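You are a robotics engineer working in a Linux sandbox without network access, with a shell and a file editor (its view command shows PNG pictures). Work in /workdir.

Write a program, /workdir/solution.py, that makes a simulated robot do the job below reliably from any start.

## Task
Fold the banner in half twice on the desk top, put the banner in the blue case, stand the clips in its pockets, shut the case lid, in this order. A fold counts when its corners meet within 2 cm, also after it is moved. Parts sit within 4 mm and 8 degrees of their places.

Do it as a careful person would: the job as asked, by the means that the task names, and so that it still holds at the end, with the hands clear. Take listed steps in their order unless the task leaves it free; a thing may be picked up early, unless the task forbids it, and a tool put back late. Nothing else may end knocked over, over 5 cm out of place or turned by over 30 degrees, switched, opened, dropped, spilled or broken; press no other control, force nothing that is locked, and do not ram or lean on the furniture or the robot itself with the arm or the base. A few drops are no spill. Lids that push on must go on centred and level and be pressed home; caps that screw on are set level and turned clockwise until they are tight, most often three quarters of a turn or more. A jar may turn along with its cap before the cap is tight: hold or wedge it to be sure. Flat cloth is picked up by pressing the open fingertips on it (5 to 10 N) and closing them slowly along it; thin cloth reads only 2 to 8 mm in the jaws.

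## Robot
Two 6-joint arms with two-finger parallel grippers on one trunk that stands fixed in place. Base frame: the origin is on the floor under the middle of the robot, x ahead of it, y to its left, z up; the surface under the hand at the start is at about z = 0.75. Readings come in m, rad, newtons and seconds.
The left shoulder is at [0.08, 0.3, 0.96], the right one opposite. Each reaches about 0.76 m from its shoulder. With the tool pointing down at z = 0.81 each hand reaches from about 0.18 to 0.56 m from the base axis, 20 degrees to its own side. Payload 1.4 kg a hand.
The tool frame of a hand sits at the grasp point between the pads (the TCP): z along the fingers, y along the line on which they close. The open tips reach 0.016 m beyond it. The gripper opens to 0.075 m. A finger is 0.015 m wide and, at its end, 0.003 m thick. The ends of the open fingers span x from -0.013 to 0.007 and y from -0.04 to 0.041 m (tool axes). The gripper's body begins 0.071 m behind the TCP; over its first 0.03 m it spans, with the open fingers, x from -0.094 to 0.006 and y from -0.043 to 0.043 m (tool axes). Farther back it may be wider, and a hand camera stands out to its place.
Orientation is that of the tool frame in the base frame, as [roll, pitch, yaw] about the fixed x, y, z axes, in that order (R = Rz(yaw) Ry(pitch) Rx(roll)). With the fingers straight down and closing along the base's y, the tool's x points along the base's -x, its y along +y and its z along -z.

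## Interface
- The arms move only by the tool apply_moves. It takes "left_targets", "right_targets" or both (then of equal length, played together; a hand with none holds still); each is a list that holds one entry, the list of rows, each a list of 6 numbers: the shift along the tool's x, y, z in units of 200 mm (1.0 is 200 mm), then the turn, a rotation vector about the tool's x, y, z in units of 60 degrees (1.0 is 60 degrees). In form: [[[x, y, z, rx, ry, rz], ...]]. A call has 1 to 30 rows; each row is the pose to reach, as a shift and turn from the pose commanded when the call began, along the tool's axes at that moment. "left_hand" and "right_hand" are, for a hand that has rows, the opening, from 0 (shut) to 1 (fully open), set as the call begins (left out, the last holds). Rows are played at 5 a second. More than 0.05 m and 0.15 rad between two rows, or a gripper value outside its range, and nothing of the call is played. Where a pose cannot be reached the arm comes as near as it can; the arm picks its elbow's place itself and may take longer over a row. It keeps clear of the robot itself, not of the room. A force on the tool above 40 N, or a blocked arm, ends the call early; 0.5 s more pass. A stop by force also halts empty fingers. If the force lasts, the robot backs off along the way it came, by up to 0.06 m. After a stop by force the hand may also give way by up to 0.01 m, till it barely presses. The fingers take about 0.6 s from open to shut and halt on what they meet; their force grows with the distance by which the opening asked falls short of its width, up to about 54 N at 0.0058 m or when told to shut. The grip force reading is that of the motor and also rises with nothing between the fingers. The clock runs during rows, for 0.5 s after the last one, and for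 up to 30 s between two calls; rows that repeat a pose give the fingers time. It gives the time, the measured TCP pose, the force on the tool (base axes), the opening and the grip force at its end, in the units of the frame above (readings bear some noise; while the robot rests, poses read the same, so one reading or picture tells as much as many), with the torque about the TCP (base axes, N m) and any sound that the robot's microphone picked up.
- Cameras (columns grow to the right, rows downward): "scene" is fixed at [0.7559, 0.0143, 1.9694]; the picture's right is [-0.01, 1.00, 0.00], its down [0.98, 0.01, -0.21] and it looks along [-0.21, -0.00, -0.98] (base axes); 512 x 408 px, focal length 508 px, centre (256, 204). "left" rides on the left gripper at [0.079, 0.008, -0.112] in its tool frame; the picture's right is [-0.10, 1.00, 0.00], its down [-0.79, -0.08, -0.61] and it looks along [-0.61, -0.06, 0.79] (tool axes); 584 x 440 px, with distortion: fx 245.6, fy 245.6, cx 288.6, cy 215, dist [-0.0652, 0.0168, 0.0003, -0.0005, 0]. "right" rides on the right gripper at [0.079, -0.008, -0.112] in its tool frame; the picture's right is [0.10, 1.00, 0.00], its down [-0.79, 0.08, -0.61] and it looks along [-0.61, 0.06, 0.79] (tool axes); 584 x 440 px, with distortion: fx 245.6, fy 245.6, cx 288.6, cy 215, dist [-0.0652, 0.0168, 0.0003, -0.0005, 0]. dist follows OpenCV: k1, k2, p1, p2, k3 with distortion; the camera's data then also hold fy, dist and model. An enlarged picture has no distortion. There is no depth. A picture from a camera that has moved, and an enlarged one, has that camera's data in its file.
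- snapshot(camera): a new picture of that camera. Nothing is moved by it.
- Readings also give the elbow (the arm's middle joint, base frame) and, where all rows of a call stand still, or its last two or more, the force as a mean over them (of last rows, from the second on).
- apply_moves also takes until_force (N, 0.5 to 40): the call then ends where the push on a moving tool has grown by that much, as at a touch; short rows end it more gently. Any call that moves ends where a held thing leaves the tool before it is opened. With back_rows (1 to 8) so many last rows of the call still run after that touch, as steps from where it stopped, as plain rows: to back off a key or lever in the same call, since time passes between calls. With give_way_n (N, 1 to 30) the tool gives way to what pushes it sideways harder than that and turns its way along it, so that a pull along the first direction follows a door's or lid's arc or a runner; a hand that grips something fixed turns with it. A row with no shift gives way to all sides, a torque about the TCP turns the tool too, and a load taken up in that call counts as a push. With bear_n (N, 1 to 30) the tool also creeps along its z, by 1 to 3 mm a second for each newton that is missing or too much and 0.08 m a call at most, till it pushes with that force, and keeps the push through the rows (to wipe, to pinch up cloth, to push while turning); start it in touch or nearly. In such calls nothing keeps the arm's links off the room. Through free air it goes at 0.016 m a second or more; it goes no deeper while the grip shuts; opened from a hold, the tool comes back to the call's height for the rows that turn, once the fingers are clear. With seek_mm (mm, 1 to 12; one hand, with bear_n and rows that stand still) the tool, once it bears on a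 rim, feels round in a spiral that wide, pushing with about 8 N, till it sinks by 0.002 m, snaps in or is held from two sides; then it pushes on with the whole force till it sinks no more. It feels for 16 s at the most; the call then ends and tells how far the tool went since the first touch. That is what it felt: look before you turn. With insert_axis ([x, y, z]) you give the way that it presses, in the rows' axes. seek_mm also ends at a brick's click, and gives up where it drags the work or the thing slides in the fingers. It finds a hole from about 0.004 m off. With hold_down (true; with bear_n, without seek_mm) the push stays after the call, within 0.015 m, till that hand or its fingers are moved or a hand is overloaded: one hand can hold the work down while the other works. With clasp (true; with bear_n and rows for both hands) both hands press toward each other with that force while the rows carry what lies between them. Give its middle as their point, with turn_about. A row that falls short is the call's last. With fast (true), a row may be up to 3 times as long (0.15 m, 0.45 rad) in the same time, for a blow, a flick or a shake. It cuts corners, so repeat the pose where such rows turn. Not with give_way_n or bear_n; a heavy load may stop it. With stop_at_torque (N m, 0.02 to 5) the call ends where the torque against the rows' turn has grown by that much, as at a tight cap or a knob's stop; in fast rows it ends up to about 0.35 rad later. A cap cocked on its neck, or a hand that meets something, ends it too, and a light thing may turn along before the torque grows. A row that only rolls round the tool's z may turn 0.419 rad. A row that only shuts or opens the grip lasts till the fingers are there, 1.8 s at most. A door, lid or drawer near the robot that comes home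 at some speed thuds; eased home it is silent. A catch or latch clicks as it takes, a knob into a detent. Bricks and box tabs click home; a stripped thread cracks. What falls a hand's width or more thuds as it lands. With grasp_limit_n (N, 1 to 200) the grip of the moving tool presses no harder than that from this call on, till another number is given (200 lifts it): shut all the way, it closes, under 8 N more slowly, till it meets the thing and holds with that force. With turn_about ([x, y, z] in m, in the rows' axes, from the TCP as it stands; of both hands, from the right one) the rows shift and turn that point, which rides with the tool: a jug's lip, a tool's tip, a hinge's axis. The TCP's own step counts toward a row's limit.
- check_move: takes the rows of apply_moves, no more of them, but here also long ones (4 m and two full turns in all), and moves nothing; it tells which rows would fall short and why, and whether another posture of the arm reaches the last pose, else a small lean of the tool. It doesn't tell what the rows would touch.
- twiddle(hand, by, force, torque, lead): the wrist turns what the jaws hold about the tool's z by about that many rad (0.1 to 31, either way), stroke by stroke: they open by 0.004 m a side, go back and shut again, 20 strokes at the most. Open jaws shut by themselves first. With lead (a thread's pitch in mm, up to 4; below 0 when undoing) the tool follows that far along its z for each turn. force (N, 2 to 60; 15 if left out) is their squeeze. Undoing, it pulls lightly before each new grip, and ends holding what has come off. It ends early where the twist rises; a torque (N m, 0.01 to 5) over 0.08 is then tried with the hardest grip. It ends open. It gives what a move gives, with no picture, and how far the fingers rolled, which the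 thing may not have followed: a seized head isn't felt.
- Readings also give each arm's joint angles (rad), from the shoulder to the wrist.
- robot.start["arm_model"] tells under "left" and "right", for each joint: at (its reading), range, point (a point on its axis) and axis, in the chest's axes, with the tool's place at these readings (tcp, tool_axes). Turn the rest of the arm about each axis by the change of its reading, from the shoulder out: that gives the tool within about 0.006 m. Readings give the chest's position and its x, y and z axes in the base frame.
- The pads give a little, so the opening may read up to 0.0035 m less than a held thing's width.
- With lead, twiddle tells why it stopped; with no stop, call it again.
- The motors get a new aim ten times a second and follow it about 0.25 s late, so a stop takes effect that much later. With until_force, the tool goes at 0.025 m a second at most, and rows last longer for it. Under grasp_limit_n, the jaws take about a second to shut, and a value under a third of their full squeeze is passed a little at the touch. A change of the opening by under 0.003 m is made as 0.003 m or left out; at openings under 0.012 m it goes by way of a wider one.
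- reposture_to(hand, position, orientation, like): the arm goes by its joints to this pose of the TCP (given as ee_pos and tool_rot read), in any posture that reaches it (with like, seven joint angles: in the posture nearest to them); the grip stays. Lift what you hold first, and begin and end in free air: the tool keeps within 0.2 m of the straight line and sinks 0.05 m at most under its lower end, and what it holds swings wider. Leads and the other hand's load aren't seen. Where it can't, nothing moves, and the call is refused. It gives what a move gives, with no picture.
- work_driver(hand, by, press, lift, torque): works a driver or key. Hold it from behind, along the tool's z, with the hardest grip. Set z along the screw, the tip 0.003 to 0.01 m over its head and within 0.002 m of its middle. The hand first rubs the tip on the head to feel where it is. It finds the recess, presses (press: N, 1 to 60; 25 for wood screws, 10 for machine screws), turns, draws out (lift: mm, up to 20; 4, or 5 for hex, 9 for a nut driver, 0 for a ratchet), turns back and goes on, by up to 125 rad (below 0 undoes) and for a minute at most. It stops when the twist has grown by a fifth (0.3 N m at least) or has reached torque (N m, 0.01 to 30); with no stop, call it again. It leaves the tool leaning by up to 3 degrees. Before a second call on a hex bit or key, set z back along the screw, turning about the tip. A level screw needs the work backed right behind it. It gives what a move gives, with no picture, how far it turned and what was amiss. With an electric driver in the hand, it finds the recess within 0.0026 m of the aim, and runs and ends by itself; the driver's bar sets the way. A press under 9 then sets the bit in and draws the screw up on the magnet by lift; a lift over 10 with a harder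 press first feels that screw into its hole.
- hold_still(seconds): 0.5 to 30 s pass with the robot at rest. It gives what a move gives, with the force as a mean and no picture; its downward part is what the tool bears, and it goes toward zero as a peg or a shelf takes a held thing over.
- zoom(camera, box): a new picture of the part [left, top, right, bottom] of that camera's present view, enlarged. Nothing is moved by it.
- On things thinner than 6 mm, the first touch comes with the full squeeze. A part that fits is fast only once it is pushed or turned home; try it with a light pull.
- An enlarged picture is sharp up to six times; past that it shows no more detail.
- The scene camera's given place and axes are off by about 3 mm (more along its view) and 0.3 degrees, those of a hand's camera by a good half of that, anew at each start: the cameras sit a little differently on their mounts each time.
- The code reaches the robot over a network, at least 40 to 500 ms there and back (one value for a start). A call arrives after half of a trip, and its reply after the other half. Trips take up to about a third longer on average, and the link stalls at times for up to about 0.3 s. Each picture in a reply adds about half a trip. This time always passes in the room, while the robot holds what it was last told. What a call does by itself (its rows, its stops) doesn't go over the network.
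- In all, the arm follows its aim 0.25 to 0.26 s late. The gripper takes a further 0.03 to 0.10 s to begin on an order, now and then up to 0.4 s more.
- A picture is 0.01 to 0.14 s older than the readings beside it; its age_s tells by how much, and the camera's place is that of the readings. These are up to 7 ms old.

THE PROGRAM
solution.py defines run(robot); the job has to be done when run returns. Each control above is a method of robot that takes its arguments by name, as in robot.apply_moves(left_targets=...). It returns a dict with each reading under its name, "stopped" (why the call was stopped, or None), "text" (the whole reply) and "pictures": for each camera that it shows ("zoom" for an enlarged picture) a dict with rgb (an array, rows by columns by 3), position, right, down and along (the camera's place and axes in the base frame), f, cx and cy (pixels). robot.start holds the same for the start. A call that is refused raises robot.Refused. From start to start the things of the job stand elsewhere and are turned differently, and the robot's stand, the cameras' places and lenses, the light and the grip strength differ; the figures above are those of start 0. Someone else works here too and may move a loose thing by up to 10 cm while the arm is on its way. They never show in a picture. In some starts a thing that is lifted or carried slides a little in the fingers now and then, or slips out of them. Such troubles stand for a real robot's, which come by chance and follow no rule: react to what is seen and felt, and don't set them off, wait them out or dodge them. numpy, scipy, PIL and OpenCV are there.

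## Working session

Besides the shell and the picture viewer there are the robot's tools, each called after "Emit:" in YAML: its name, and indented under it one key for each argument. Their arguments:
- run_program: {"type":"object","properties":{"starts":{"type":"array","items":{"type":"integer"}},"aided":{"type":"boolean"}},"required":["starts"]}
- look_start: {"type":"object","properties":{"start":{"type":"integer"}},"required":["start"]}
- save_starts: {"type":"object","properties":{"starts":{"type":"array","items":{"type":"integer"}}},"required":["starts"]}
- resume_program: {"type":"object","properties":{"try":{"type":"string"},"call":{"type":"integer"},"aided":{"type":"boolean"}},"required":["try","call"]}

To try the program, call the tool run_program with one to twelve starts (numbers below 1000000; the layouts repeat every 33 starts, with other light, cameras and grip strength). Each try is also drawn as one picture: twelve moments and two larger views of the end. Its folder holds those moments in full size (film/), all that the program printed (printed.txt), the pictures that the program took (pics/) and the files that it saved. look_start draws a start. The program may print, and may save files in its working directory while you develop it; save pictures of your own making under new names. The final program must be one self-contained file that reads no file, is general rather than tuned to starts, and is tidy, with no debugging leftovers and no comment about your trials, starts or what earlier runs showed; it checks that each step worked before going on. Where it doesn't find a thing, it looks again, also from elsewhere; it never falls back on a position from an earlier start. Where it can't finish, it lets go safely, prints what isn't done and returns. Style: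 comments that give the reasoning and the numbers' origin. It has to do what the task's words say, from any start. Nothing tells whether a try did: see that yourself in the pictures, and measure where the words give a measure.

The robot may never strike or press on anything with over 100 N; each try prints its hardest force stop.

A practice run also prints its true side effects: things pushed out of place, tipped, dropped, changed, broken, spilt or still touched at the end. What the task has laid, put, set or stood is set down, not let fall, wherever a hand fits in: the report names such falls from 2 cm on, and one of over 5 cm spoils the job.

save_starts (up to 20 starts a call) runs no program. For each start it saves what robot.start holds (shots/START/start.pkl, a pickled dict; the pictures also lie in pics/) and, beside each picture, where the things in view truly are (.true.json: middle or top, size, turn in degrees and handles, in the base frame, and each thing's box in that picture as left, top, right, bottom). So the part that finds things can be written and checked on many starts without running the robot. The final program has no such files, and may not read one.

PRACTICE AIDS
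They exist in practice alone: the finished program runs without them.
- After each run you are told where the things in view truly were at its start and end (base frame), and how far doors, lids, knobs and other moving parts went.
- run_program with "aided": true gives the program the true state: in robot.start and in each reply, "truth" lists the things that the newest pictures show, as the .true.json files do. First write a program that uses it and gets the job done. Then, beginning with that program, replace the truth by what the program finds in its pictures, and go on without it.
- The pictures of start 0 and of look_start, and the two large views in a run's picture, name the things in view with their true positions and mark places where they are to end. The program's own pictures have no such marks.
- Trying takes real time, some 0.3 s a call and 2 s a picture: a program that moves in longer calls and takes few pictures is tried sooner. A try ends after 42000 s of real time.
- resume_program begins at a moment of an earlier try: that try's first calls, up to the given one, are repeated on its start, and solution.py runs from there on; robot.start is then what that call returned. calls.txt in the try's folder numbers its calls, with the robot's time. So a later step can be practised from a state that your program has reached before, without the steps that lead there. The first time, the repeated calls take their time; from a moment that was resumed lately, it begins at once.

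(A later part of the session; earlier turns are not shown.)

```bash
cd /workdir; cat src/50_cloth.py
```

```text
# ---------------------------------------------------------------------------------------------
# Handling cloth
# ---------------------------------------------------------------------------------------------

PINCH_DEPTH = 0.02  # the arm gives about 0.4 N for each millimetre, so this presses with some 8 N
LAYER = 0.002  # the height of the cloth as it lies
# The jaws read up to 1 mm on nothing, about 2 mm on a pleat of one layer, 3 mm on one of two, and 12 mm if its top is flat.
PINCHED, TWO_LAYERS, WEDGED = 0.0011, 0.0025, 0.007
GATHERED = 0.036  # the banner bends no finer than every 21 mm, so a pleat takes up 42 mm; this leaves its foot a little open
NIP_HEIGHT = 0.0065  # of the fingertips over the flat cloth while they take a pleat that stands: well clear of the one, low on the other
SWING = 0.115  # of a shake: about the longest row that the arm takes
HANG_BACK = 0.065  # the banner hangs this far before the place to which its lower edge is drawn
# Kinds of pinch: the angle from a tip's inward direction at which the fingers best close, how far off that they may be,
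# and what a radian off costs. Closing along an edge raises a pleat, which runs in from that edge as a fold does.
ROUGH = (0.0, 1.4, 1.0)
SPIKE = (np.pi / 2, 1.6, 1.5)
PLEAT = (np.pi / 2, 0.25, 5.0)
MIDDLE = (np.pi / 2, 0.1, 0.0)
PLEAT_INSET = 0.016  # the fingers' middle keeps this far inside an edge along which they close
# Openings: a small pinch takes no other layer of a heap along, a larger one more surely raises a loop from flat cloth.
ON_HEAP, ON_TIP, ON_FLAT = 0.04, 0.048, 0.06


class Pinch:
    """A way for a hand to pinch the cloth at a tip of its outline.

    One fingertip stands on the cloth, the other on the desk just outside it. The hand follows inward as they close,
    so the first stays where it is and the second pushes all layers up between them.
    Closing across a tip, the hand stays where it is.
    """

    def __init__(self, hand, tip, yaw, tilt, opening):
        self.hand, self.tip, self.yaw, self.tilt, self.opening = hand, tip, yaw, tilt, opening
        closing = across(heading(yaw))
        self.closing = closing if closing @ tip.inward >= 0 else -closing
        straight = self.closing @ tip.inward
        self.scoop = min(1.0, np.sqrt(2) * straight) if straight > 0.25 else 0.0
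        aside = min(PLEAT_INSET / np.sin(tip.angle / 2), 0.024) * (tip.inward - straight * self.closing)
        # The outer finger starts 7 mm outside the edge that it pushes.
        self.inset = self.scoop * (opening / 2 - 0.007) * self.closing + aside
        self.sweep = self.scoop * opening / 2 * self.closing
        self.cost = 0.0
        self.shift, self.depth = np.zeros(2), 0.0  # how far aside and down the hand aims while it presses
        self.floor = 0.0  # the height that its fingertips read meanwhile
        self.stroke = GATHERED  # by how much the pressing fingers shut to raise a pleat

    @property
    def anchor(self):
        """The place on the cloth that the fingertips hold."""
        return self.tip.place + self.inset + self.sweep

    def keep_behind(self, edge):
        """Move in so that no finger goes over the desk's edge, where it would catch. Returns by how much."""
        short = max(0.0, edge + 0.015 + abs(self.closing[0]) * self.opening / 2 - self.tip.place[0] - self.inset[0])
        self.inset = self.inset + [short, 0]
        return short

    def pose(self, rise, shift=(0, 0), shut=0.0):
        """The pose with the fingertips this far above the desk, once the fingers have shut by that share."""
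        # The inner fingertip stands higher by a layer, so that the outer one stays on the desk.
        lean = self.scoop * LAYER / max(self.opening * (1 - shut), 0.02)
        axes = turn(np.append(-across(self.closing), 0) * lean) @ tool(self.yaw, self.tilt)
        return at(self.tip.place + self.inset + shift + shut * self.sweep, rise) - TIP * axes[:, 2], axes


class Grasp:
    """Both hands holding the banner: their axes in a lane along x, how far left of its middle each is, the cloth's drop."""

    def __init__(self, axes, lefts, drop):
        self.axes, self.lefts, self.drop = axes, lefts, drop

    @classmethod
    def of(cls, pinches, drop):
        """The grasp that keeps these pinches as they are to the cloth."""
        end = Lane.behind([p.tip for p in pinches])
        return cls({p.hand: tool(p.yaw - end.slant, p.tilt) for p in pinches},
                   {p.hand: (p.anchor - end.origin) @ end.left - 0.001 * SIDE[p.hand] for p in pinches}, drop)

    @property
    def span(self):
        return self.lefts["left"] - self.lefts["right"]

    def spanning(self, span):
        return Grasp(self.axes, {hand: left + SIDE[hand] * (span - self.span) / 2 for hand, left in self.lefts.items()}, self.drop)

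    def turned(self, slant, lean):
        return {hand: yawed(slant) @ turn([0, lean, 0]) @ axes for hand, axes in self.axes.items()}

    def poses(self, lane, ahead, height, lean=0.0):
        """The hands' poses at a station: this far along a lane and above the desk, the wrists leaning ahead by so much."""
        return both_at({hand: at(lane.point(ahead, left), height) for hand, left in self.lefts.items()}, self.turned(lane.slant, lean))


class ClothPlanner(Crew):
    """Chooses pinches and lanes that the arms can manage. Costs count roughly in radians of awkwardness."""

    def pinch_choices(self, hand, tip, opening, kind=None):
        """The pinches that the arm can make at a tip, best first. A narrow tip is simply taken between the fingers."""
        best, leeway, price = kind or (ROUGH if tip.angle > np.radians(50) else SPIKE)
        out, choices = outward(hand, tip.place), []
        askews = [askew for askew in np.arange(-7, 9) * np.pi / 16 if abs(abs(askew) - best) < leeway]
        for askew, side in product(askews, (-1, 1)):
            yaw, off = out + wrap(bearing(tip.inward) + askew + side * np.pi / 2 - out), abs(askew) - best
            for tilt in (0, 0.15, 0.3, 0.45, 0.6, 0.75, -0.2, -0.4) if abs(yaw - out) < JOINT_HIGH[5] else ():
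                pinch = Pinch(hand, tip, yaw, tilt, opening)
                pinch.cost = price * abs(off) + 0.2 * abs(yaw - out) + 2 * abs(tilt) + 40 * pinch.keep_behind(self.edge)
                if self.can_make(pinch):
                    choices.append(pinch)
        return sorted(choices, key=lambda pinch: pinch.cost)

    def can_make(self, pinch):
        hand, down = pinch.hand, pinch.pose(0)
        return (all(joint_room(hand, *pose) > 0.08 for pose in (pinch.pose(-0.015, shut=1), pinch.pose(0.04), down))
                and off_trunk(hand, pinch.pose(-PINCH_DEPTH)) > TRUNK_ROOM - 0.005 and self.case.clearance(hand, down) > 0.01
                and off_desk(hand, down) > 0.008
                and min(self.case.clearance(hand, pose, walls=False) for pose in (down, pinch.pose(0.1))) > 0.03)

    def pairs(self, tips, *how):
        """The two hands' pinches at these tips that leave room between the arms, best first, one for each pair of yaws."""
        choices, yaws = [self.pinch_choices(hand, tip, *how) for hand, tip in zip(HANDS, tips)], set()
        for pair in sorted(product(*choices), key=pinching_cost)[:1500]:
            if (pair[0].yaw, pair[1].yaw) not in yaws and all(
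                    between_arms({p.hand: p.pose(rise, shut=shut) for p in pair}) > ARM_ROOM for rise, shut in ((0, 1), (0.05, 0))):
                yaws.add((pair[0].yaw, pair[1].yaw))
                yield pair

    def best_pair(self, ends, *how):
        """The best pinches at any of these pairs of tips, or None."""
        return min((pair for tips in ends for pair in islice(self.pairs(tips, *how), 1)), key=pinching_cost, default=None)

    def lanes(self, widths, depth, slants, backs=(0.06,)):
        """Lanes between the case and the row of clips for a cloth with this near and far width and this depth.

        It stays behind the desk's edge by one of backs, and as far from the robot's beam, which the hands' cameras would meet.
        """
        beside, lanes = self.case.place[1] + CASE_HALF, []
        for slant, back in product(slants, backs):
            spots = np.array([Lane([0, 0], slant).point(ahead, side * width / 2) for ahead, width in zip((0, depth), widths) for side in (1, -1)])
            for apart in np.arange(0.025, max(0.59 - np.ptp(spots[:, 1]), 0.05), 0.03):
                origin = [max(self.edge, 0.23) + back, beside + apart] - spots.min(0)
                lanes.append(Lane(origin, slant, 12 * max(0.0, 0.08 - apart) + 0.2 * abs(slant)))
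        return sorted(lanes, key=lambda lane: lane.cost)

    def strain(self, grasp, lane, ahead, height, lean=0.0):
        """What a station costs: much where room is lacking, and a little where the hands have to leave the grasp's axes."""
        poses = grasp.poses(lane, ahead, height, lean)
        lacks, bent = [ARM_ROOM - between_arms(poses)], 0.0
        for hand, axes in grasp.turned(lane.slant, lean).items():
            pose = poses[hand]
            lacks += [TRUNK_ROOM - off_trunk(hand, pose), 0.012 - off_desk(hand, pose), 0.1 * (0.05 - joint_room(hand, *pose)),
                      0.03 - self.case.clearance(hand, pose, walls=False), 0.015 - self.case.clearance(hand, pose)]
            bent += norm(turn_between(pose[1], axes))
        return 200 * np.maximum(lacks, 0).sum() + bent * (1.5 if height < 0.03 else 0.2)

    def best_lane(self, grasp, lanes, stations, onward, least=np.inf):
        """The cheapest lane, or None if none costs under least, and its cost.

        For a lane, stations gives those on the way to it, and onward the cost of the next step there.
        """
        best = None
        for lane in lanes:
            cost = lane.cost
            for station in stations(lane):
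                cost += self.strain(grasp, *station) if cost < least else 0
            cost += onward(lane) if cost < least else 0
            if cost < least:
                best, least = lane, cost
        return best, least


def pinching_cost(pinches):
    return sum(pinch.cost for pinch in pinches) if pinches else 10.0


class ClothHands(ClothPlanner):
    """The moves that spreading, folding and stowing have in common."""

    def holds(self, hand, least=0.0004):
        """Whether the jaws are shut on cloth; a pinch may have crept down to its last layer."""
        return least < self.arms.gap(hand) < 0.025

    def look(self):
        self.park()
        views = map(self.eyes.banner, chain([None], self.other_views()))
        view = next((view for view in views if view.found), None)
        if view is None:
            raise Trouble("the banner is not to be seen on the desk")
        dbg_view(view, self)
        return view

    def hover(self, pinches):
        """Bring the opened fingers over the places of these pinches. Returns whether they got there."""
        return not self.travel({p.hand: p.pose(0.04) for p in pinches}, {p.hand: p.opening for p in pinches}, 0.12, wait=1)

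    def pinch(self, pinch):
        """Make this pinch; if it comes up empty or wedged, it is made once more, larger. Returns whether it holds."""
        arms, hand = self.arms, pinch.hand
        if not self.hover([pinch]):
            return False
        stopped = self.press_and_close(pinch)
        if not (stopped or PINCHED < arms.gap(hand) < WEDGED):
            vars(pinch).update(vars(Pinch(hand, pinch.tip, pinch.yaw, pinch.tilt, min(pinch.opening + 0.015, FULL_GAP))))
            pinch.inset = pinch.inset + 0.012 * pinch.tip.inward
            pinch.keep_behind(self.edge)
            arms.grip({hand: pinch.opening})
            arms.go(hand, pinch.pose(0.04), speed=0.1, wait=1)
            self.press_and_close(pinch)
        return self.holds(hand, PINCHED)

    def press(self, pinches):
        """Press the fingertips down from just above. Returns why it was stopped, if it was."""
        arms = self.arms
        stopped = arms.follow({p.hand: [p.pose(0.014)] for p in pinches}, 0.1, wait=1)
        for p in pinches:
            # Going on the same way, the joints keep the same lag, so what is off here can be taken out on the way down.
            lag = p.pose(0.014)[0] - arms.pose(p.hand)[0]
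            p.shift, p.depth = lag[:2], PINCH_DEPTH - min(lag[2], 0)
        # Any faster, the touch itself can read as 40 N.
        return stopped or arms.follow({p.hand: [p.pose(-p.depth, p.shift)] for p in pinches}, 0.04)

    def gather(self, pinches, shares):
        """Press the fingertips down and shut them in steps, by these shares. Returns why it was stopped, if it was."""
        stopped = self.press(pinches)
        dbg_pinch(self, pinches, 'press')
        for share in () if stopped else shares:
            stopped = self.arms.play({p.hand: [p.pose(-p.depth, p.shift, share)] for p in pinches},
                                     {p.hand: p.opening * (1 - share) for p in pinches}, grasp_limit_n=30)
            stopped = None if stopped and LOST in stopped else stopped
            if stopped:
                break
        dbg_pinch(self, pinches, 'shut')
        return stopped

    def press_and_close(self, pinch):
        """From just above: press, shut the fingers and lift a little. Returns why it was stopped, if it was."""
        stopped = self.gather([pinch], (1 / 3, 2 / 3, 1))
        self.arms.go(pinch.hand, pinch.pose(0.025, shut=1), gap=0, speed=0.12, wait=1, despite=FALSE_ALARMS + (LOST,))
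        dbg_pinch(self, [pinch], 'up')
        return stopped

    def pleat(self, pinches):
        """Raise a pleat in flat cloth at each of these pinches and take it. Returns whether all hands hold one.

        Pressing fingers that shut all the way would push its sides over each other, and one would end up the longer.
        So they gather only as much as stands up well, rise off the flat cloth and take it by its sides.
        """
        if not self.hover(pinches) or self.gather(pinches, np.array([0.5, 1]) * pinches[0].stroke / pinches[0].opening):
            return False
        for p in pinches:
            # The pleat stands between the fingers, wherever these have drifted to.
            off = self.arms.pose(p.hand)[0] - p.pose(0)[0]
            p.inset, p.sweep, p.floor = p.inset + off[:2], np.zeros(2), off[2]
        return self.nip(pinches)

    def nip(self, pinches):
        """Shut the fingers on the pleats that stand between them; where one is missed, once more and lower."""
        arms, empty = self.arms, pinches
        for height in (NIP_HEIGHT, NIP_HEIGHT / 3):
            gaps = {p.hand: p.opening - p.stroke for p in empty}
            arms.follow({p.hand: [p.pose(p.floor + height)] for p in empty}, 0.06, gaps, despite=FALSE_ALARMS + (LOST,))
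            arms.settle(gaps, 0.002, 3)
            dbg_nip(self, empty, 'risen')
            arms.grip(dict.fromkeys(gaps, 0.0), despite=(LOST,))
            dbg_nip(self, empty, 'nipped')
            empty = [p for p in empty if not self.holds(p.hand, PINCHED)]
            if not empty:
                return all(arms.gap(p.hand) < WEDGED for p in pinches)
        return False

    def release(self, ways, opening=0.06):
        """Open the fingers, each hand going its way meanwhile so that the pinched loop can unroll there, and lift them."""
        arms, starts = self.arms, dict(self.arms.aim)
        for share in (0.5, 1):
            # Where the closing line slopes, the hand rises by what the lower finger would sink.
            shifts = {hand: share * opening / 2 * np.append(way, abs(starts[hand][1][2, 1])) for hand, way in ways.items()}
            arms.play({hand: [within_reach(hand, (starts[hand][0] + shift, starts[hand][1]), ELBOW_BENT)] for hand, shift in shifts.items()},
                      dict.fromkeys(ways, share * opening), despite=FALSE_ALARMS + (LOST,))
        arms.follow({hand: [within_reach(hand, raised(arms.aim[hand], 0.05), ELBOW_BENT)] for hand in ways}, 0.1)

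    def let_go(self):
        """Set down what the hands hold, in the middle of the free desk if it hangs from them, and draw them back."""
        arms = self.arms
        holding = [hand for hand in HANDS if self.holds(hand)]
        if any(fingertips(arms.pose(hand))[2] > DESK_Z + 0.045 for hand in holding):
            self.park([hand for hand in HANDS if hand not in holding])
            lane = Lane([max(self.edge + 0.1, 0.32), self.case.place[1] + 0.38], 0.0)
            height = max(arms.aim[hand][0][2] for hand in holding) - DESK_Z
            grasp = Grasp(dict.fromkeys(HANDS, POINTING_DOWN), {hand: 0.11 * SIDE[hand] for hand in HANDS}, height)
            path = [grasp.poses(lane, 0.12 * (1 - share), share * height + 0.015) for share in (0.8, 0.4, 0)]
            arms.follow({hand: [poses[hand] for poses in path] for hand in holding}, 0.2)
        shut = [hand for hand in HANDS if arms.gap(hand) < 0.025 and stride(arms.aim[hand], PARKED[hand]) > 0.04]
        if shut:
            arms.grip(dict.fromkeys(shut, 0.04))
        self.park()

    def carry(self, stations, speed=0.2, **options):
        """Both hands through a list of pairs of poses. Returns whether both still hold."""
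        stopped = self.arms.follow({hand: [station[hand] for station in stations] for hand in HANDS}, speed, **options)
        return not stopped and all(map(self.holds, HANDS))

    def span(self):
        return norm(fingertips(self.arms.pose("left")) - fingertips(self.arms.pose("right")))

    def hands_lane(self):
        """The lane that starts midway between the hands, square to the line through them."""
        left, right = (fingertips(self.arms.aim[hand])[:2] for hand in HANDS)
        return Lane((left + right) / 2, wrap(bearing(left - right) - np.pi / 2))

    def hang(self, grasp, lane, ahead, height, speed=0.25):
        """Lift what both hands hold off the desk to a station, turning the pair as they go. Returns whether they hold."""
        starts = [fingertips(self.arms.aim[hand]) for hand in HANDS]
        middle, slant = (starts[0] + starts[1]) / 2, self.hands_lane().slant
        goal = at(lane.point(ahead, np.mean(list(grasp.lefts.values()))), height)
        spans = [norm((starts[0] - starts[1])[:2]), grasp.span]
        before = {hand: yawed(-slant) @ self.arms.aim[hand][1] for hand in HANDS}
        stations = []
        for share in np.linspace(0, 1, 7)[1:]:
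            # The pair turns before it is high, where the forearms would be in each other's way.
            turned = min(1.0, 1.5 * share)
            way = Lane((middle + (goal - middle) * share)[:2], slant + (lane.slant - slant) * turned)
            axes = {hand: turn(turn_between(before[hand], grasp.axes[hand]) * turned) @ before[hand] for hand in HANDS}
            lefts = {hand: SIDE[hand] * np.interp(share, [0, 1], spans) / 2 for hand in HANDS}
            stations.append(Grasp(axes, lefts, 0).poses(way, 0, middle[2] - DESK_Z + (goal[2] - middle[2]) * share**0.8))
        return self.carry(stations, speed)

    def shake(self, swings):
        """Rows to and fro are near the second sway of the hanging cloth: it whips, and layers that cling fall open."""
        rows = {hand: [within_reach(hand, (self.arms.aim[hand][0] + swing * share, self.arms.aim[hand][1]))
                       for share in (1, 0) * 5] for hand, swing in swings.items()}
        return not self.arms.play(rows, wait=8) and all(map(self.holds, swings))

    def shake_out(self, lane):
        return self.shake({hand: np.append(SWING * lane.ahead - 0.005 * SIDE[hand] * lane.left, -0.02) for hand in HANDS})
```

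```bash
cd /workdir; for s in 138 158 142 145 149; do echo == $s; grep -E "pleat l|keel rid|keel [lr]|RIDGE|FOLD|FLATT|risen [0-9]|  shut |hover" runs/054_start$s/log.txt | cut -c1-200 | awk '/FOLD1/{f=1} f' | grep -v "yaw -\?[89][0-9]\|yaw -\?10" | sed 's/|[0-9]*\]/]/' | head -44; done
```

```text
== 138
[417.5] FOLD1 true 5 True top-bottom l,r ['[-2,-2,3]', '[-4,3,0]'] [[-5,203,6],[-3,205,3],[3,-209,1],[-1,-206,1]]
[431.7] pleat l [510,157] yaw 1 tilt 0.0 [60,36]  press 1,1,-1 shut 7,0,-1 risen -0,0,-1 nipped -1,-1,0 gap 0.0023 
[439.7]   keel rid0 [[-5,187,6],[-3,190,3],[0,-192,1],[-2,-189,1]] [0, 0] seen [36,32]
[454.6] pleat l [370,155] yaw 2 tilt 0.0 [38,4]  press 1,1,-1 shut 2,1,-1 risen -0,0,0 nipped -1,-1,0 gap 0.0036 
[460.5]   keel rid1 [[-4,186,6],[-2,190,3],[1,-191,1],[-3,-188,1]] [0, 0] seen [39,33]
[466.6]    hover r [0,3,-1]
[473.0]    risen 14 [0,-1,1]
[479.0]    shut [0,1,2] 0.0026
[479.0]   keel right [[1,184,6],[3,187,3],[11,-192,1],[7,-189,1]] [0.0396, 0.0026]
[483.8]    hover l [1,0,0]
[492.3]    risen 8 [6,1,3]
[495.7]    shut [3,1,1] 0.003
[495.7]   keel left [[1,183,6],[3,186,3],[11,-192,1],[7,-189,1]] [0.003, 0.0026]
[538.0]    FOLD2 149 tail 6 10 [[21,-79,9],[16,-76,4],[17,-75,1],[25,-80,1]]
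[541.0]    risen 10 [1,-1,0]
[543.3]    shut [1,0,1] 0.0026
[557.8] FOLD3 true 10 True [[5,-75,13],[1,-73,8],[1,-72,5],[1,-75,5]]
== 158
[434.8] FOLD1 true 12 False top-bottom l,r ['[-2,3,0]', '[-8,9,0]'] [[1,208,1],[4,205,1],[10,-210,1],[1,-201,1]]
[434.8] UNFOLD True
[720.5] FOLD1 true 6 True top-bottom l,r ['[-2,0,1]', '[0,6,1]'] [[0,206,2],[2,206,1],[1,-210,1],[1,-204,2]]
[735.1] pleat l [510,178] yaw -1 tilt 0.0 [60,36]  press -2,-1,1 shut -5,-1,1 risen 0,2,3 nipped 0,2,4 gap 0.0022 
[741.6]   keel rid0 [[0,191,2],[1,191,1],[-1,-195,1],[0,-190,2]] [0, 0] seen [36,29]
[756.6] pleat l [369,182] yaw -1 tilt 0.0 [39,5]  press 0,4,1 shut 1,4,1 risen 2,-1,-0 nipped 2,-0,1 gap 0.0034 
[766.8]   keel rid1 [[0,188,2],[1,189,1],[-1,-192,1],[0,-188,2]] [0, 0] seen [41,35]
[772.6]    hover r [1,0,-3]
[780.9]    risen 10 [0,-1,-2]
[785.4]    shut [1,2,1] 0.0027
[785.4]   keel right [[5,186,2],[7,186,1],[7,-192,1],[7,-188,2]] [0.0405, 0.0027]
[789.1]    hover l [2,0,1]
[797.1]    risen 10 [1,1,1]
[800.9]    shut [2,0,0] 0.0021
[800.9]   keel left [[5,186,2],[7,186,1],[7,-192,1],[7,-188,2]] [0.0021, 0.0027]
[844.7]    FOLD2 149 tail 9 14 [[13,-71,3],[12,-69,2],[11,-68,1],[23,-74,1]]
[848.4]    risen 6 [-1,0,0]
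[850.6]    shut [-1,0,1] 0.0027
[865.9] FOLD3 true 5 True [[4,-73,8],[3,-73,6],[1,-71,5],[4,-72,5]]
== 142
[337.8] FOLD1 true 6 True top-bottom l,r ['[1,-6,1]', '[-2,2,4]'] [[-2,210,1],[-1,204,2],[-1,-202,5],[1,-204,1]]
[352.5] pleat l [492,156] yaw 0 tilt 0.0 [60,36]  press -1,-3,-0 shut -6,-2,-1 risen 1,3,1 nipped -0,2,1 gap 0.0021 
[358.9]   keel rid0 [[-3,197,1],[-2,192,2],[-1,-192,5],[0,-194,1]] [0, 0] seen [29,21]
[372.9] pleat l [500,161] yaw 1 tilt 0.0 [38,7]  press 0,0,-1 shut 1,0,-1 risen -1,-2,1 nipped -0,-2,1 gap 0.0021 
[379.3]   keel rid0 [[-2,192,1],[-1,186,2],[-1,-186,5],[1,-188,1]] [0, 0] seen [27,33]
[394.2] pleat l [357,157] yaw 1 tilt 0.0 [38,4]  press 1,2,-1 shut 2,1,-1 risen -0,-0,0 nipped 0,-0,2 gap 0.0033 
[399.7]   keel rid1 [[-2,190,1],[-1,185,2],[-1,-184,5],[0,-186,1]] [0, 0] seen [30,36]
[404.6]    hover r [-1,-1,-2]
[412.7]    risen 11 [0,1,0]
[418.7]    shut [0,0,2] 0.0126
[418.7]   keel right [[5,191,1],[6,185,2],[-1,-176,5],[6,-184,1]] [0.0405, 0.0126]
[436.4] FOLD1 true 10 False top-bottom l,r ['[2,-2,1]', '[-6,7,3]'] [[-3,209,1],[-1,207,2],[-1,-199,4],[5,-206,1]]
[436.4] FLATTENED [415,421] 1
[450.9] pleat l [510,160] yaw -1 tilt 0.0 [60,36]  press -1,1,-1 shut -4,2,-1 risen -0,-1,-1 nipped -1,-1,1 gap 0.0018 
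[457.3]   keel rid0 [[-3,193,1],[0,191,2],[-2,-183,4],[3,-190,1]] [0, 0] seen [31,24]
[470.5] pleat l [521,160] yaw -2 tilt 0.0 [38,5]  press 0,1,-0 shut 2,1,-1 risen 0,-1,-1 nipped 1,-1,4 gap 0.0024 
[476.9]   keel rid0 [[-2,184,1],[0,182,2],[-2,-170,4],[3,-180,1]] [0, 0] seen [48,45]
[491.6] pleat l [381,167] yaw -1 tilt 0.0 [38,4]  press -0,1,-0 shut 0,1,-1 risen 1,-0,1 nipped -0,-1,3 gap 0.003 
[497.3]   keel rid1 [[-2,167,1],[0,165,2],[-2,-162,4],[1,-165,1]] [0, 0] seen [61,77]
[510.5] FOLD1 true 4 True top-bottom l,r ['[3,-1,1]', '[-3,2,0]'] [[-3,206,1],[0,205,2],[-1,-201,1],[2,-203,1]]
[510.5] FLATTENED [393,416] 2
[510.5] UNFOLD True
[918.5] FOLD1 true 4 True top-bottom l,r ['[0,-3,1]', '[-1,-3,2]'] [[-3,-205,5],[-2,-202,3],[-3,211,1],[-3,208,2]]
[931.6] pleat l [493,154] yaw -0 tilt 0.0 [60,36]  press 1,1,-1 shut 7,1,-1 risen 0,1,-1 nipped -0,-2,1 gap 0.0021 
[938.2]   keel rid0 [[-3,-194,5],[-2,-193,4],[-4,199,1],[-3,196,2]] [0, 0] seen [36,23]
[952.1] pleat l [504,157] yaw -0 tilt 0.0 [38,4]  press -1,-0,-1 shut -2,0,-1 risen -1,1,1 nipped 0,4,3 gap 0.0021 
[958.5]   keel rid0 [[-3,-190,5],[-2,-190,4],[-5,195,1],[-4,192,2]] [0, 0] seen [36,30]
[972.2] pleat l [360,157] yaw -0 tilt 0.0 [38,4]  press 0,1,-1 shut 1,0,-1 risen 0,-0,1 nipped 1,-1,0 gap 0.0021 
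[977.8] RIDGE 1 not held
[990.6] FOLD1 true 2 True top-bottom l,r ['[0,-2,1]', '[-2,1,1]'] [[-3,-205,6],[-1,-206,5],[-4,209,1],[-4,207,2]]
[990.6] FLATTENED [414,420] 0
[1002.8] pleat l [516,156] yaw -1 tilt 0.0 [60,36]  press 0,0,-1 shut -4,0,-1 risen -0,1,1 nipped -0,0,-1 gap 0.0024 
[1009.1]   keel rid0 [[-3,-189,6],[-1,-189,5],[-3,194,1],[-2,192,2]] [0, 0] seen [38,32]
[1027.0] pleat l [378,157] yaw -0 tilt 0.0 [38,4]  press 0,2,-1 shut 1,2,-1 risen 1,0,-1 nipped 1,-0,1 gap 0.0129 
[1030.7] RIDGE 1 not held
[1043.7] FOLD1 true 2 True top-bottom l,r ['[1,-2,1]', '[-1,0,2]'] [[-2,-206,9],[-1,-206,7],[-4,209,1],[-3,207,2]]
[1043.7] FLATTENED [412,420] 0
[1057.6] pleat l [531,167] yaw -1 tilt 0.0 [59,35]  press -0,-1,-1 shut -0,-0,-1 risen -0,-1,1 nipped -0,-1,2 gap 0.0021 
[1064.4]   keel rid0 [[-2,-190,9],[-1,-190,7],[-4,195,1],[-3,193,2]] [0, 0] seen [37,30]
[1078.0] pleat l [393,169] yaw -2 tilt 0.0 [38,4]  press -1,-1,-1 shut -2,-1,-1 risen 0,1,1 nipped 1,4,1 gap 0.0126 
[1081.7] RIDGE 1 not held
[1094.8] FOLD1 true 3 True top-bottom l,r ['[1,-3,1]', '[0,0,1]'] [[-2,-206,6],[-2,-206,5],[-4,210,1],[-3,207,2]]
[1094.8] FLATTENED [411,420] 0
[1094.8] UNFOLD True
== 145
[419.5] FOLD1 true 10 True top-bottom l,r ['[3,3,0]', '[-3,-2,9]'] [[2,207,1],[-1,204,1],[1,-209,10],[4,-207,1]]
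[436.5] pleat l [492,249] yaw 0 tilt 0.0 [60,36]  press 1,-0,1 shut -4,-0,1 risen 2,1,2 nipped 1,2,1 gap 0.0021 
[443.4]   keel rid0 [[3,196,1],[0,193,1],[1,-199,11],[3,-197,1]] [0, 0] seen [24,22]
[458.0] pleat l [501,253] yaw 1 tilt 0.0 [38,12]  press 0,0,1 shut -2,0,1 risen 0,1,2 nipped 0,2,3 gap 0.0021 
[464.9]   keel rid0 [[2,192,1],[-1,189,1],[2,-195,11],[4,-194,1]] [0, 0] seen [29,30]
[481.8] pleat l [355,252] yaw 1 tilt 0.0 [38,4]  press 0,2,1 shut 2,2,1 risen -1,-3,2 nipped -1,-2,2 gap 0.0033 
[488.0]   keel rid1 [[2,190,1],[-1,187,1],[1,-191,11],[4,-191,1]] [0, 0] seen [29,35]
[494.8]    hover r [1,1,2]
[503.6]    risen 12 [1,4,7]
[510.8]    shut [0,2,4] 0.0021
[510.8]   keel right [[10,190,1],[7,187,1],[6,-187,11],[9,-187,1]] [0.0405, 0.0021]
[530.4] FOLD1 true 10 True top-bottom l,r ['[2,1,0]', '[-2,-3,9]'] [[1,206,1],[-1,205,1],[2,-210,10],[4,-207,1]]
[530.4] FLATTENED [415,419] 0
[546.0] pleat l [514,266] yaw 0 tilt 0.0 [60,36]  press -0,0,1 shut 3,-0,1 risen 1,0,-0 nipped 1,0,1 gap 0.0024 
[553.0]   keel rid0 [[2,192,1],[0,191,1],[1,-196,11],[4,-194,1]] [0, 0] seen [25,29]
[571.0] pleat l [372,268] yaw 1 tilt 0.0 [39,5]  press 1,-2,1 shut -2,-2,1 risen -1,2,1 nipped -1,2,0 gap 0.0036 
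[577.2]   keel rid1 [[2,189,1],[0,187,1],[1,-192,10],[4,-190,1]] [0, 0] seen [27,35]
[584.8]    hover r [0,4,6]
[591.1]    risen 23 [1,-1,-2]
[598.2]    shut [-3,-2,-4] 0.0
[603.0]    risen 19 [1,-3,-1]
[610.0]    shut [-1,1,0] 0.0012
[610.0]   keel right [[9,193,1],[7,191,1],[-6,-178,2],[-2,-175,1]] [0.0396, 0.0012]
[631.1] FOLD1 true 5 True top-bottom l,r ['[2,1,0]', '[-4,-3,1]'] [[1,206,1],[-1,205,1],[1,-210,2],[5,-207,1]]
[631.1] FLATTENED [413,420] 0
[648.1] pleat l [518,284] yaw -3 tilt 0.0 [60,36]  press 2,1,1 shut 5,-0,1 risen 0,0,2 nipped 0,-1,3 gap 0.0021 
[655.1]   keel rid0 [[1,191,1],[-1,189,1],[0,-195,2],[4,-192,1]] [0, 0] seen [21,31]
[670.5] pleat l [380,294] yaw -2 tilt 0.0 [38,4]  press 0,1,1 shut 3,1,1 risen 0,-1,1 nipped 0,-1,2 gap 0.0036 
[676.5]   keel rid1 [[2,188,1],[0,187,1],[0,-193,2],[4,-190,1]] [0, 0] seen [24,34]
[684.3]    hover r [2,0,1]
[692.5]    risen 14 [-1,1,1]
[699.4]    shut [1,0,2] 0.0018
[699.4]   keel right [[9,191,1],[7,190,1],[-4,-181,2],[0,-180,1]] [0.0396, 0.0018]
[706.3] FOLD1 true 4 False top-bottom l,r ['[2,1,0]', '[-4,-1,1]'] [[2,185,1],[0,183,1],[1,-188,2],[4,-187,1]]
[706.3] FLATTENED [379,377] 1
[706.3] UNFOLD True
== 149
[350.5] FOLD1 true 6 True top-bottom l,r ['[-1,2,2]', '[-4,4,0]'] [[-1,208,3],[0,206,1],[5,-211,1],[1,-207,1]]
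[369.9] pleat l [503,-33] yaw -0 tilt 0.3 [60,36]  press -1,-3,2 shut -2,-8,2 risen 1,1,-4 nipped 0,1,-3 gap 0.0027 
[376.8]   keel rid0 [[-1,190,3],[-1,189,1],[5,-195,1],[1,-191,1]] [0, 0] seen [23,34]
[393.0] pleat l [372,-33] yaw -2 tilt 0.0 [38,4]  press 0,0,1 shut 2,1,1 risen 1,1,2 nipped 1,2,3 gap 0.0119 
[397.4] RIDGE 1 not held
[410.7] FOLD1 true 4 True top-bottom l,r ['[-2,0,1]', '[-3,2,0]'] [[-1,208,2],[1,208,1],[4,-209,1],[1,-207,1]]
[410.7] FLATTENED [416,420] 0
[426.1] pleat l [528,-43] yaw -1 tilt 0.5 [60,36]  press -5,-8,4 shut -2,-13,3 risen -3,-2,5 nipped -4,-4,6 gap 0.0019 
[435.0]   keel rid0 [[0,189,2],[1,189,1],[1,-191,1],[1,-190,2]] [0, 0] seen [33,39]
[450.0] pleat l [400,-45] yaw -3 tilt 0.1 [38,4]  press 1,1,2 shut 1,2,2 risen 1,1,1 nipped -0,0,-0 gap 0.0035 
[456.7]   keel rid1 [[0,188,2],[1,189,1],[2,-191,1],[2,-189,2]] [0, 0] seen [25,40]
[462.1]    hover r [0,2,-1]
[470.9]    risen 9 [-1,0,0]
[475.3]    shut [0,0,0] 0.0022
[475.3]   keel right [[-4,188,2],[-2,188,1],[-3,-185,1],[-3,-183,2]] [0.0394, 0.0022]
[493.1] FOLD1 true 2 True top-bottom l,r ['[0,1,1]', '[1,2,1]'] [[0,207,2],[0,206,1],[2,-210,1],[3,-208,2]]
[493.1] FLATTENED [416,420] 0
[508.2] pleat l [557,-60] yaw -3 tilt 0.6 [60,36]  press 5,9,4 shut 5,16,5 risen -1,-1,-2 nipped -0,1,-2 gap 0.0027 
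[516.0]   keel rid0 [[0,184,2],[0,183,1],[1,-186,1],[2,-185,2]] [0, 0] seen [21,50]
[532.6] pleat l [439,-53] yaw -6 tilt 0.3 [38,4]  press -0,-2,2 shut -1,-5,2 risen 1,0,-3 nipped -1,-4,-2 gap 0.003 
[539.1]   keel rid1 [[1,169,3],[6,179,1],[10,-180,1],[4,-164,2]] [0, 0] seen [20,63]
[553.2] FOLD1 true 8 True top-bottom l,r ['[-3,-1,2]', '[-5,7,0]'] [[-1,206,3],[2,207,1],[6,-210,1],[1,-204,1]]
[553.2] FLATTENED [417,419] 2
[553.2] UNFOLD True
[687.3] FOLD1 true 5 True top-bottom l,r ['[-4,2,1]', '[-3,3,0]'] [[-3,208,2],[1,206,1],[1,-211,1],[-2,-208,1]]
[703.0] pleat l [506,-33] yaw -1 tilt 0.3 [60,36]  press -1,-3,2 shut -1,-9,2 risen 1,0,-4 nipped 0,-0,-4 gap 0.0027 
[710.0]   keel rid0 [[-3,188,2],[1,186,1],[2,-193,1],[-1,-189,1]] [0, 0] seen [21,39]
[727.2] pleat l [377,-32] yaw -2 tilt 0.0 [38,4]  press -0,1,1 shut -0,1,1 risen -2,-3,3 nipped -2,-3,4 gap 0.003 
[733.9]   keel rid1 [[-4,186,3],[0,184,1],[2,-191,1],[-1,-187,1]] [0, 0] seen [22,42]
[738.5]    hover r [-1,-2,-2]
[746.9]    risen 9 [1,3,1]
[753.6]    shut [-1,-2,0] 0.0027
[753.6]   keel right [[-28,164,2],[-12,178,1],[-1,-190,1],[-20,-160,1]] [0.04, 0.0027]
[758.9]    hover l [4,0,3]
[767.2]    risen 8 [1,0,-1]
[771.8]    shut [-1,-1,1] 0.0019
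[771.8]   keel left [[-19,167,2],[-4,179,1],[-2,-191,1],[-20,-161,1]] [0.0019, 0.0027]
[812.8]    FOLD2 153 tail -11 39 [[33,-103,2],[11,-80,1],[14,-90,1],[40,-106,1]]
[817.0] UNFOLD False
```

```bash
cd /workdir; cat dev/cl.py; ls runs/054_start148 | head -80 | tr '\n' ' '
```

```text
# cl.py RUN cols W start:from:to[:substr] ...  hand close-ups
import sys,glob,cv2,numpy as np,os
R,cols,W=sys.argv[1],int(sys.argv[2]),int(sys.argv[3]); ims=[]
for spec in sys.argv[4:]:
    s,a,b,*k=spec.split(':')
    for f in sorted(glob.glob(f'/workdir/runs/{R}_start{s}/close_*')):
        n=os.path.basename(f)[6:-4]
        if float(a)<=float(n.split('_')[0])<=float(b) and (not k or any(x in n for x in k[0].split(','))):
            i=cv2.imread(f); i=cv2.resize(i,(W,W*3//4),interpolation=cv2.INTER_AREA); cv2.putText(i,s+' '+n,(3,i.shape[0]-5),0,.45,(0,255,255),1); ims.append(i)
ims+=[ims[0]*0]*(-len(ims)%cols)
cv2.imwrite('/workdir/v/a.png',np.vstack([np.hstack(ims[k:k+cols]) for k in range(0,len(ims),cols)])); print(len(ims))
calls.txt ck_flat_154.pkl ck_flat_469.pkl ck_fold1_177.pkl ck_fold1_220.pkl ck_fold1_261.pkl ck_fold1_303.pkl ck_fold1_491.pkl ck_fold1_513.pkl ck_fold1_582.pkl ck_fold1_628.pkl close_0260.5_l_risen.jpg close_0260.5_r_risen.jpg close_0315.4_l_hover.jpg close_0319.2_l_press.jpg close_0321.6_l_shut.jpg close_0326.0_l_risen.jpg close_0327.9_l_nipped.jpg close_0378.4_l_hover.jpg close_0382.2_l_press.jpg close_0385.2_l_shut.jpg close_0388.1_l_risen.jpg close_0390.1_l_nipped.jpg close_0436.5_l_hover.jpg close_0440.3_l_press.jpg close_0443.7_l_shut.jpg close_0447.7_l_risen.jpg close_0449.9_l_nipped.jpg close_0485.3_l_risen.jpg close_0485.3_r_risen.jpg close_0759.4_l_risen.jpg close_0759.4_r_risen.jpg close_0855.8_l_hover.jpg close_0859.0_l_press.jpg close_0862.5_l_shut.jpg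 close_0866.9_l_risen.jpg close_0869.8_l_nipped.jpg close_0881.1_r_h.jpg close_0890.7_r_h.jpg close_0896.9_r_h.jpg close_0943.9_l_hover.jpg close_0947.2_l_press.jpg close_0950.1_l_shut.jpg close_0953.5_l_risen.jpg close_0956.4_l_nipped.jpg close_0994.1_l_risen.jpg close_0994.1_r_risen.jpg film film.png log.txt pics printed.txt shot01.jpg solution.py view01.jpg view02.jpg view03.jpg view04.jpg view05.jpg view06.jpg view07.jpg view08.jpg view09.jpg view10.jpg view11.jpg view12.jpg view13.jpg view14.jpg view15.jpg view16.jpg view17.jpg view18.jpg view19.jpg view20.jpg view21.jpg view22.jpg view23.jpg view24.jpg view25.jpg view26.jpg 
```

```bash
cd /workdir; python3 dev/cl.py 054 5 380 138:440:456 158:742:758 148:312:329 149:377:394 134:345:360 134:400:415
```

```text
30
```

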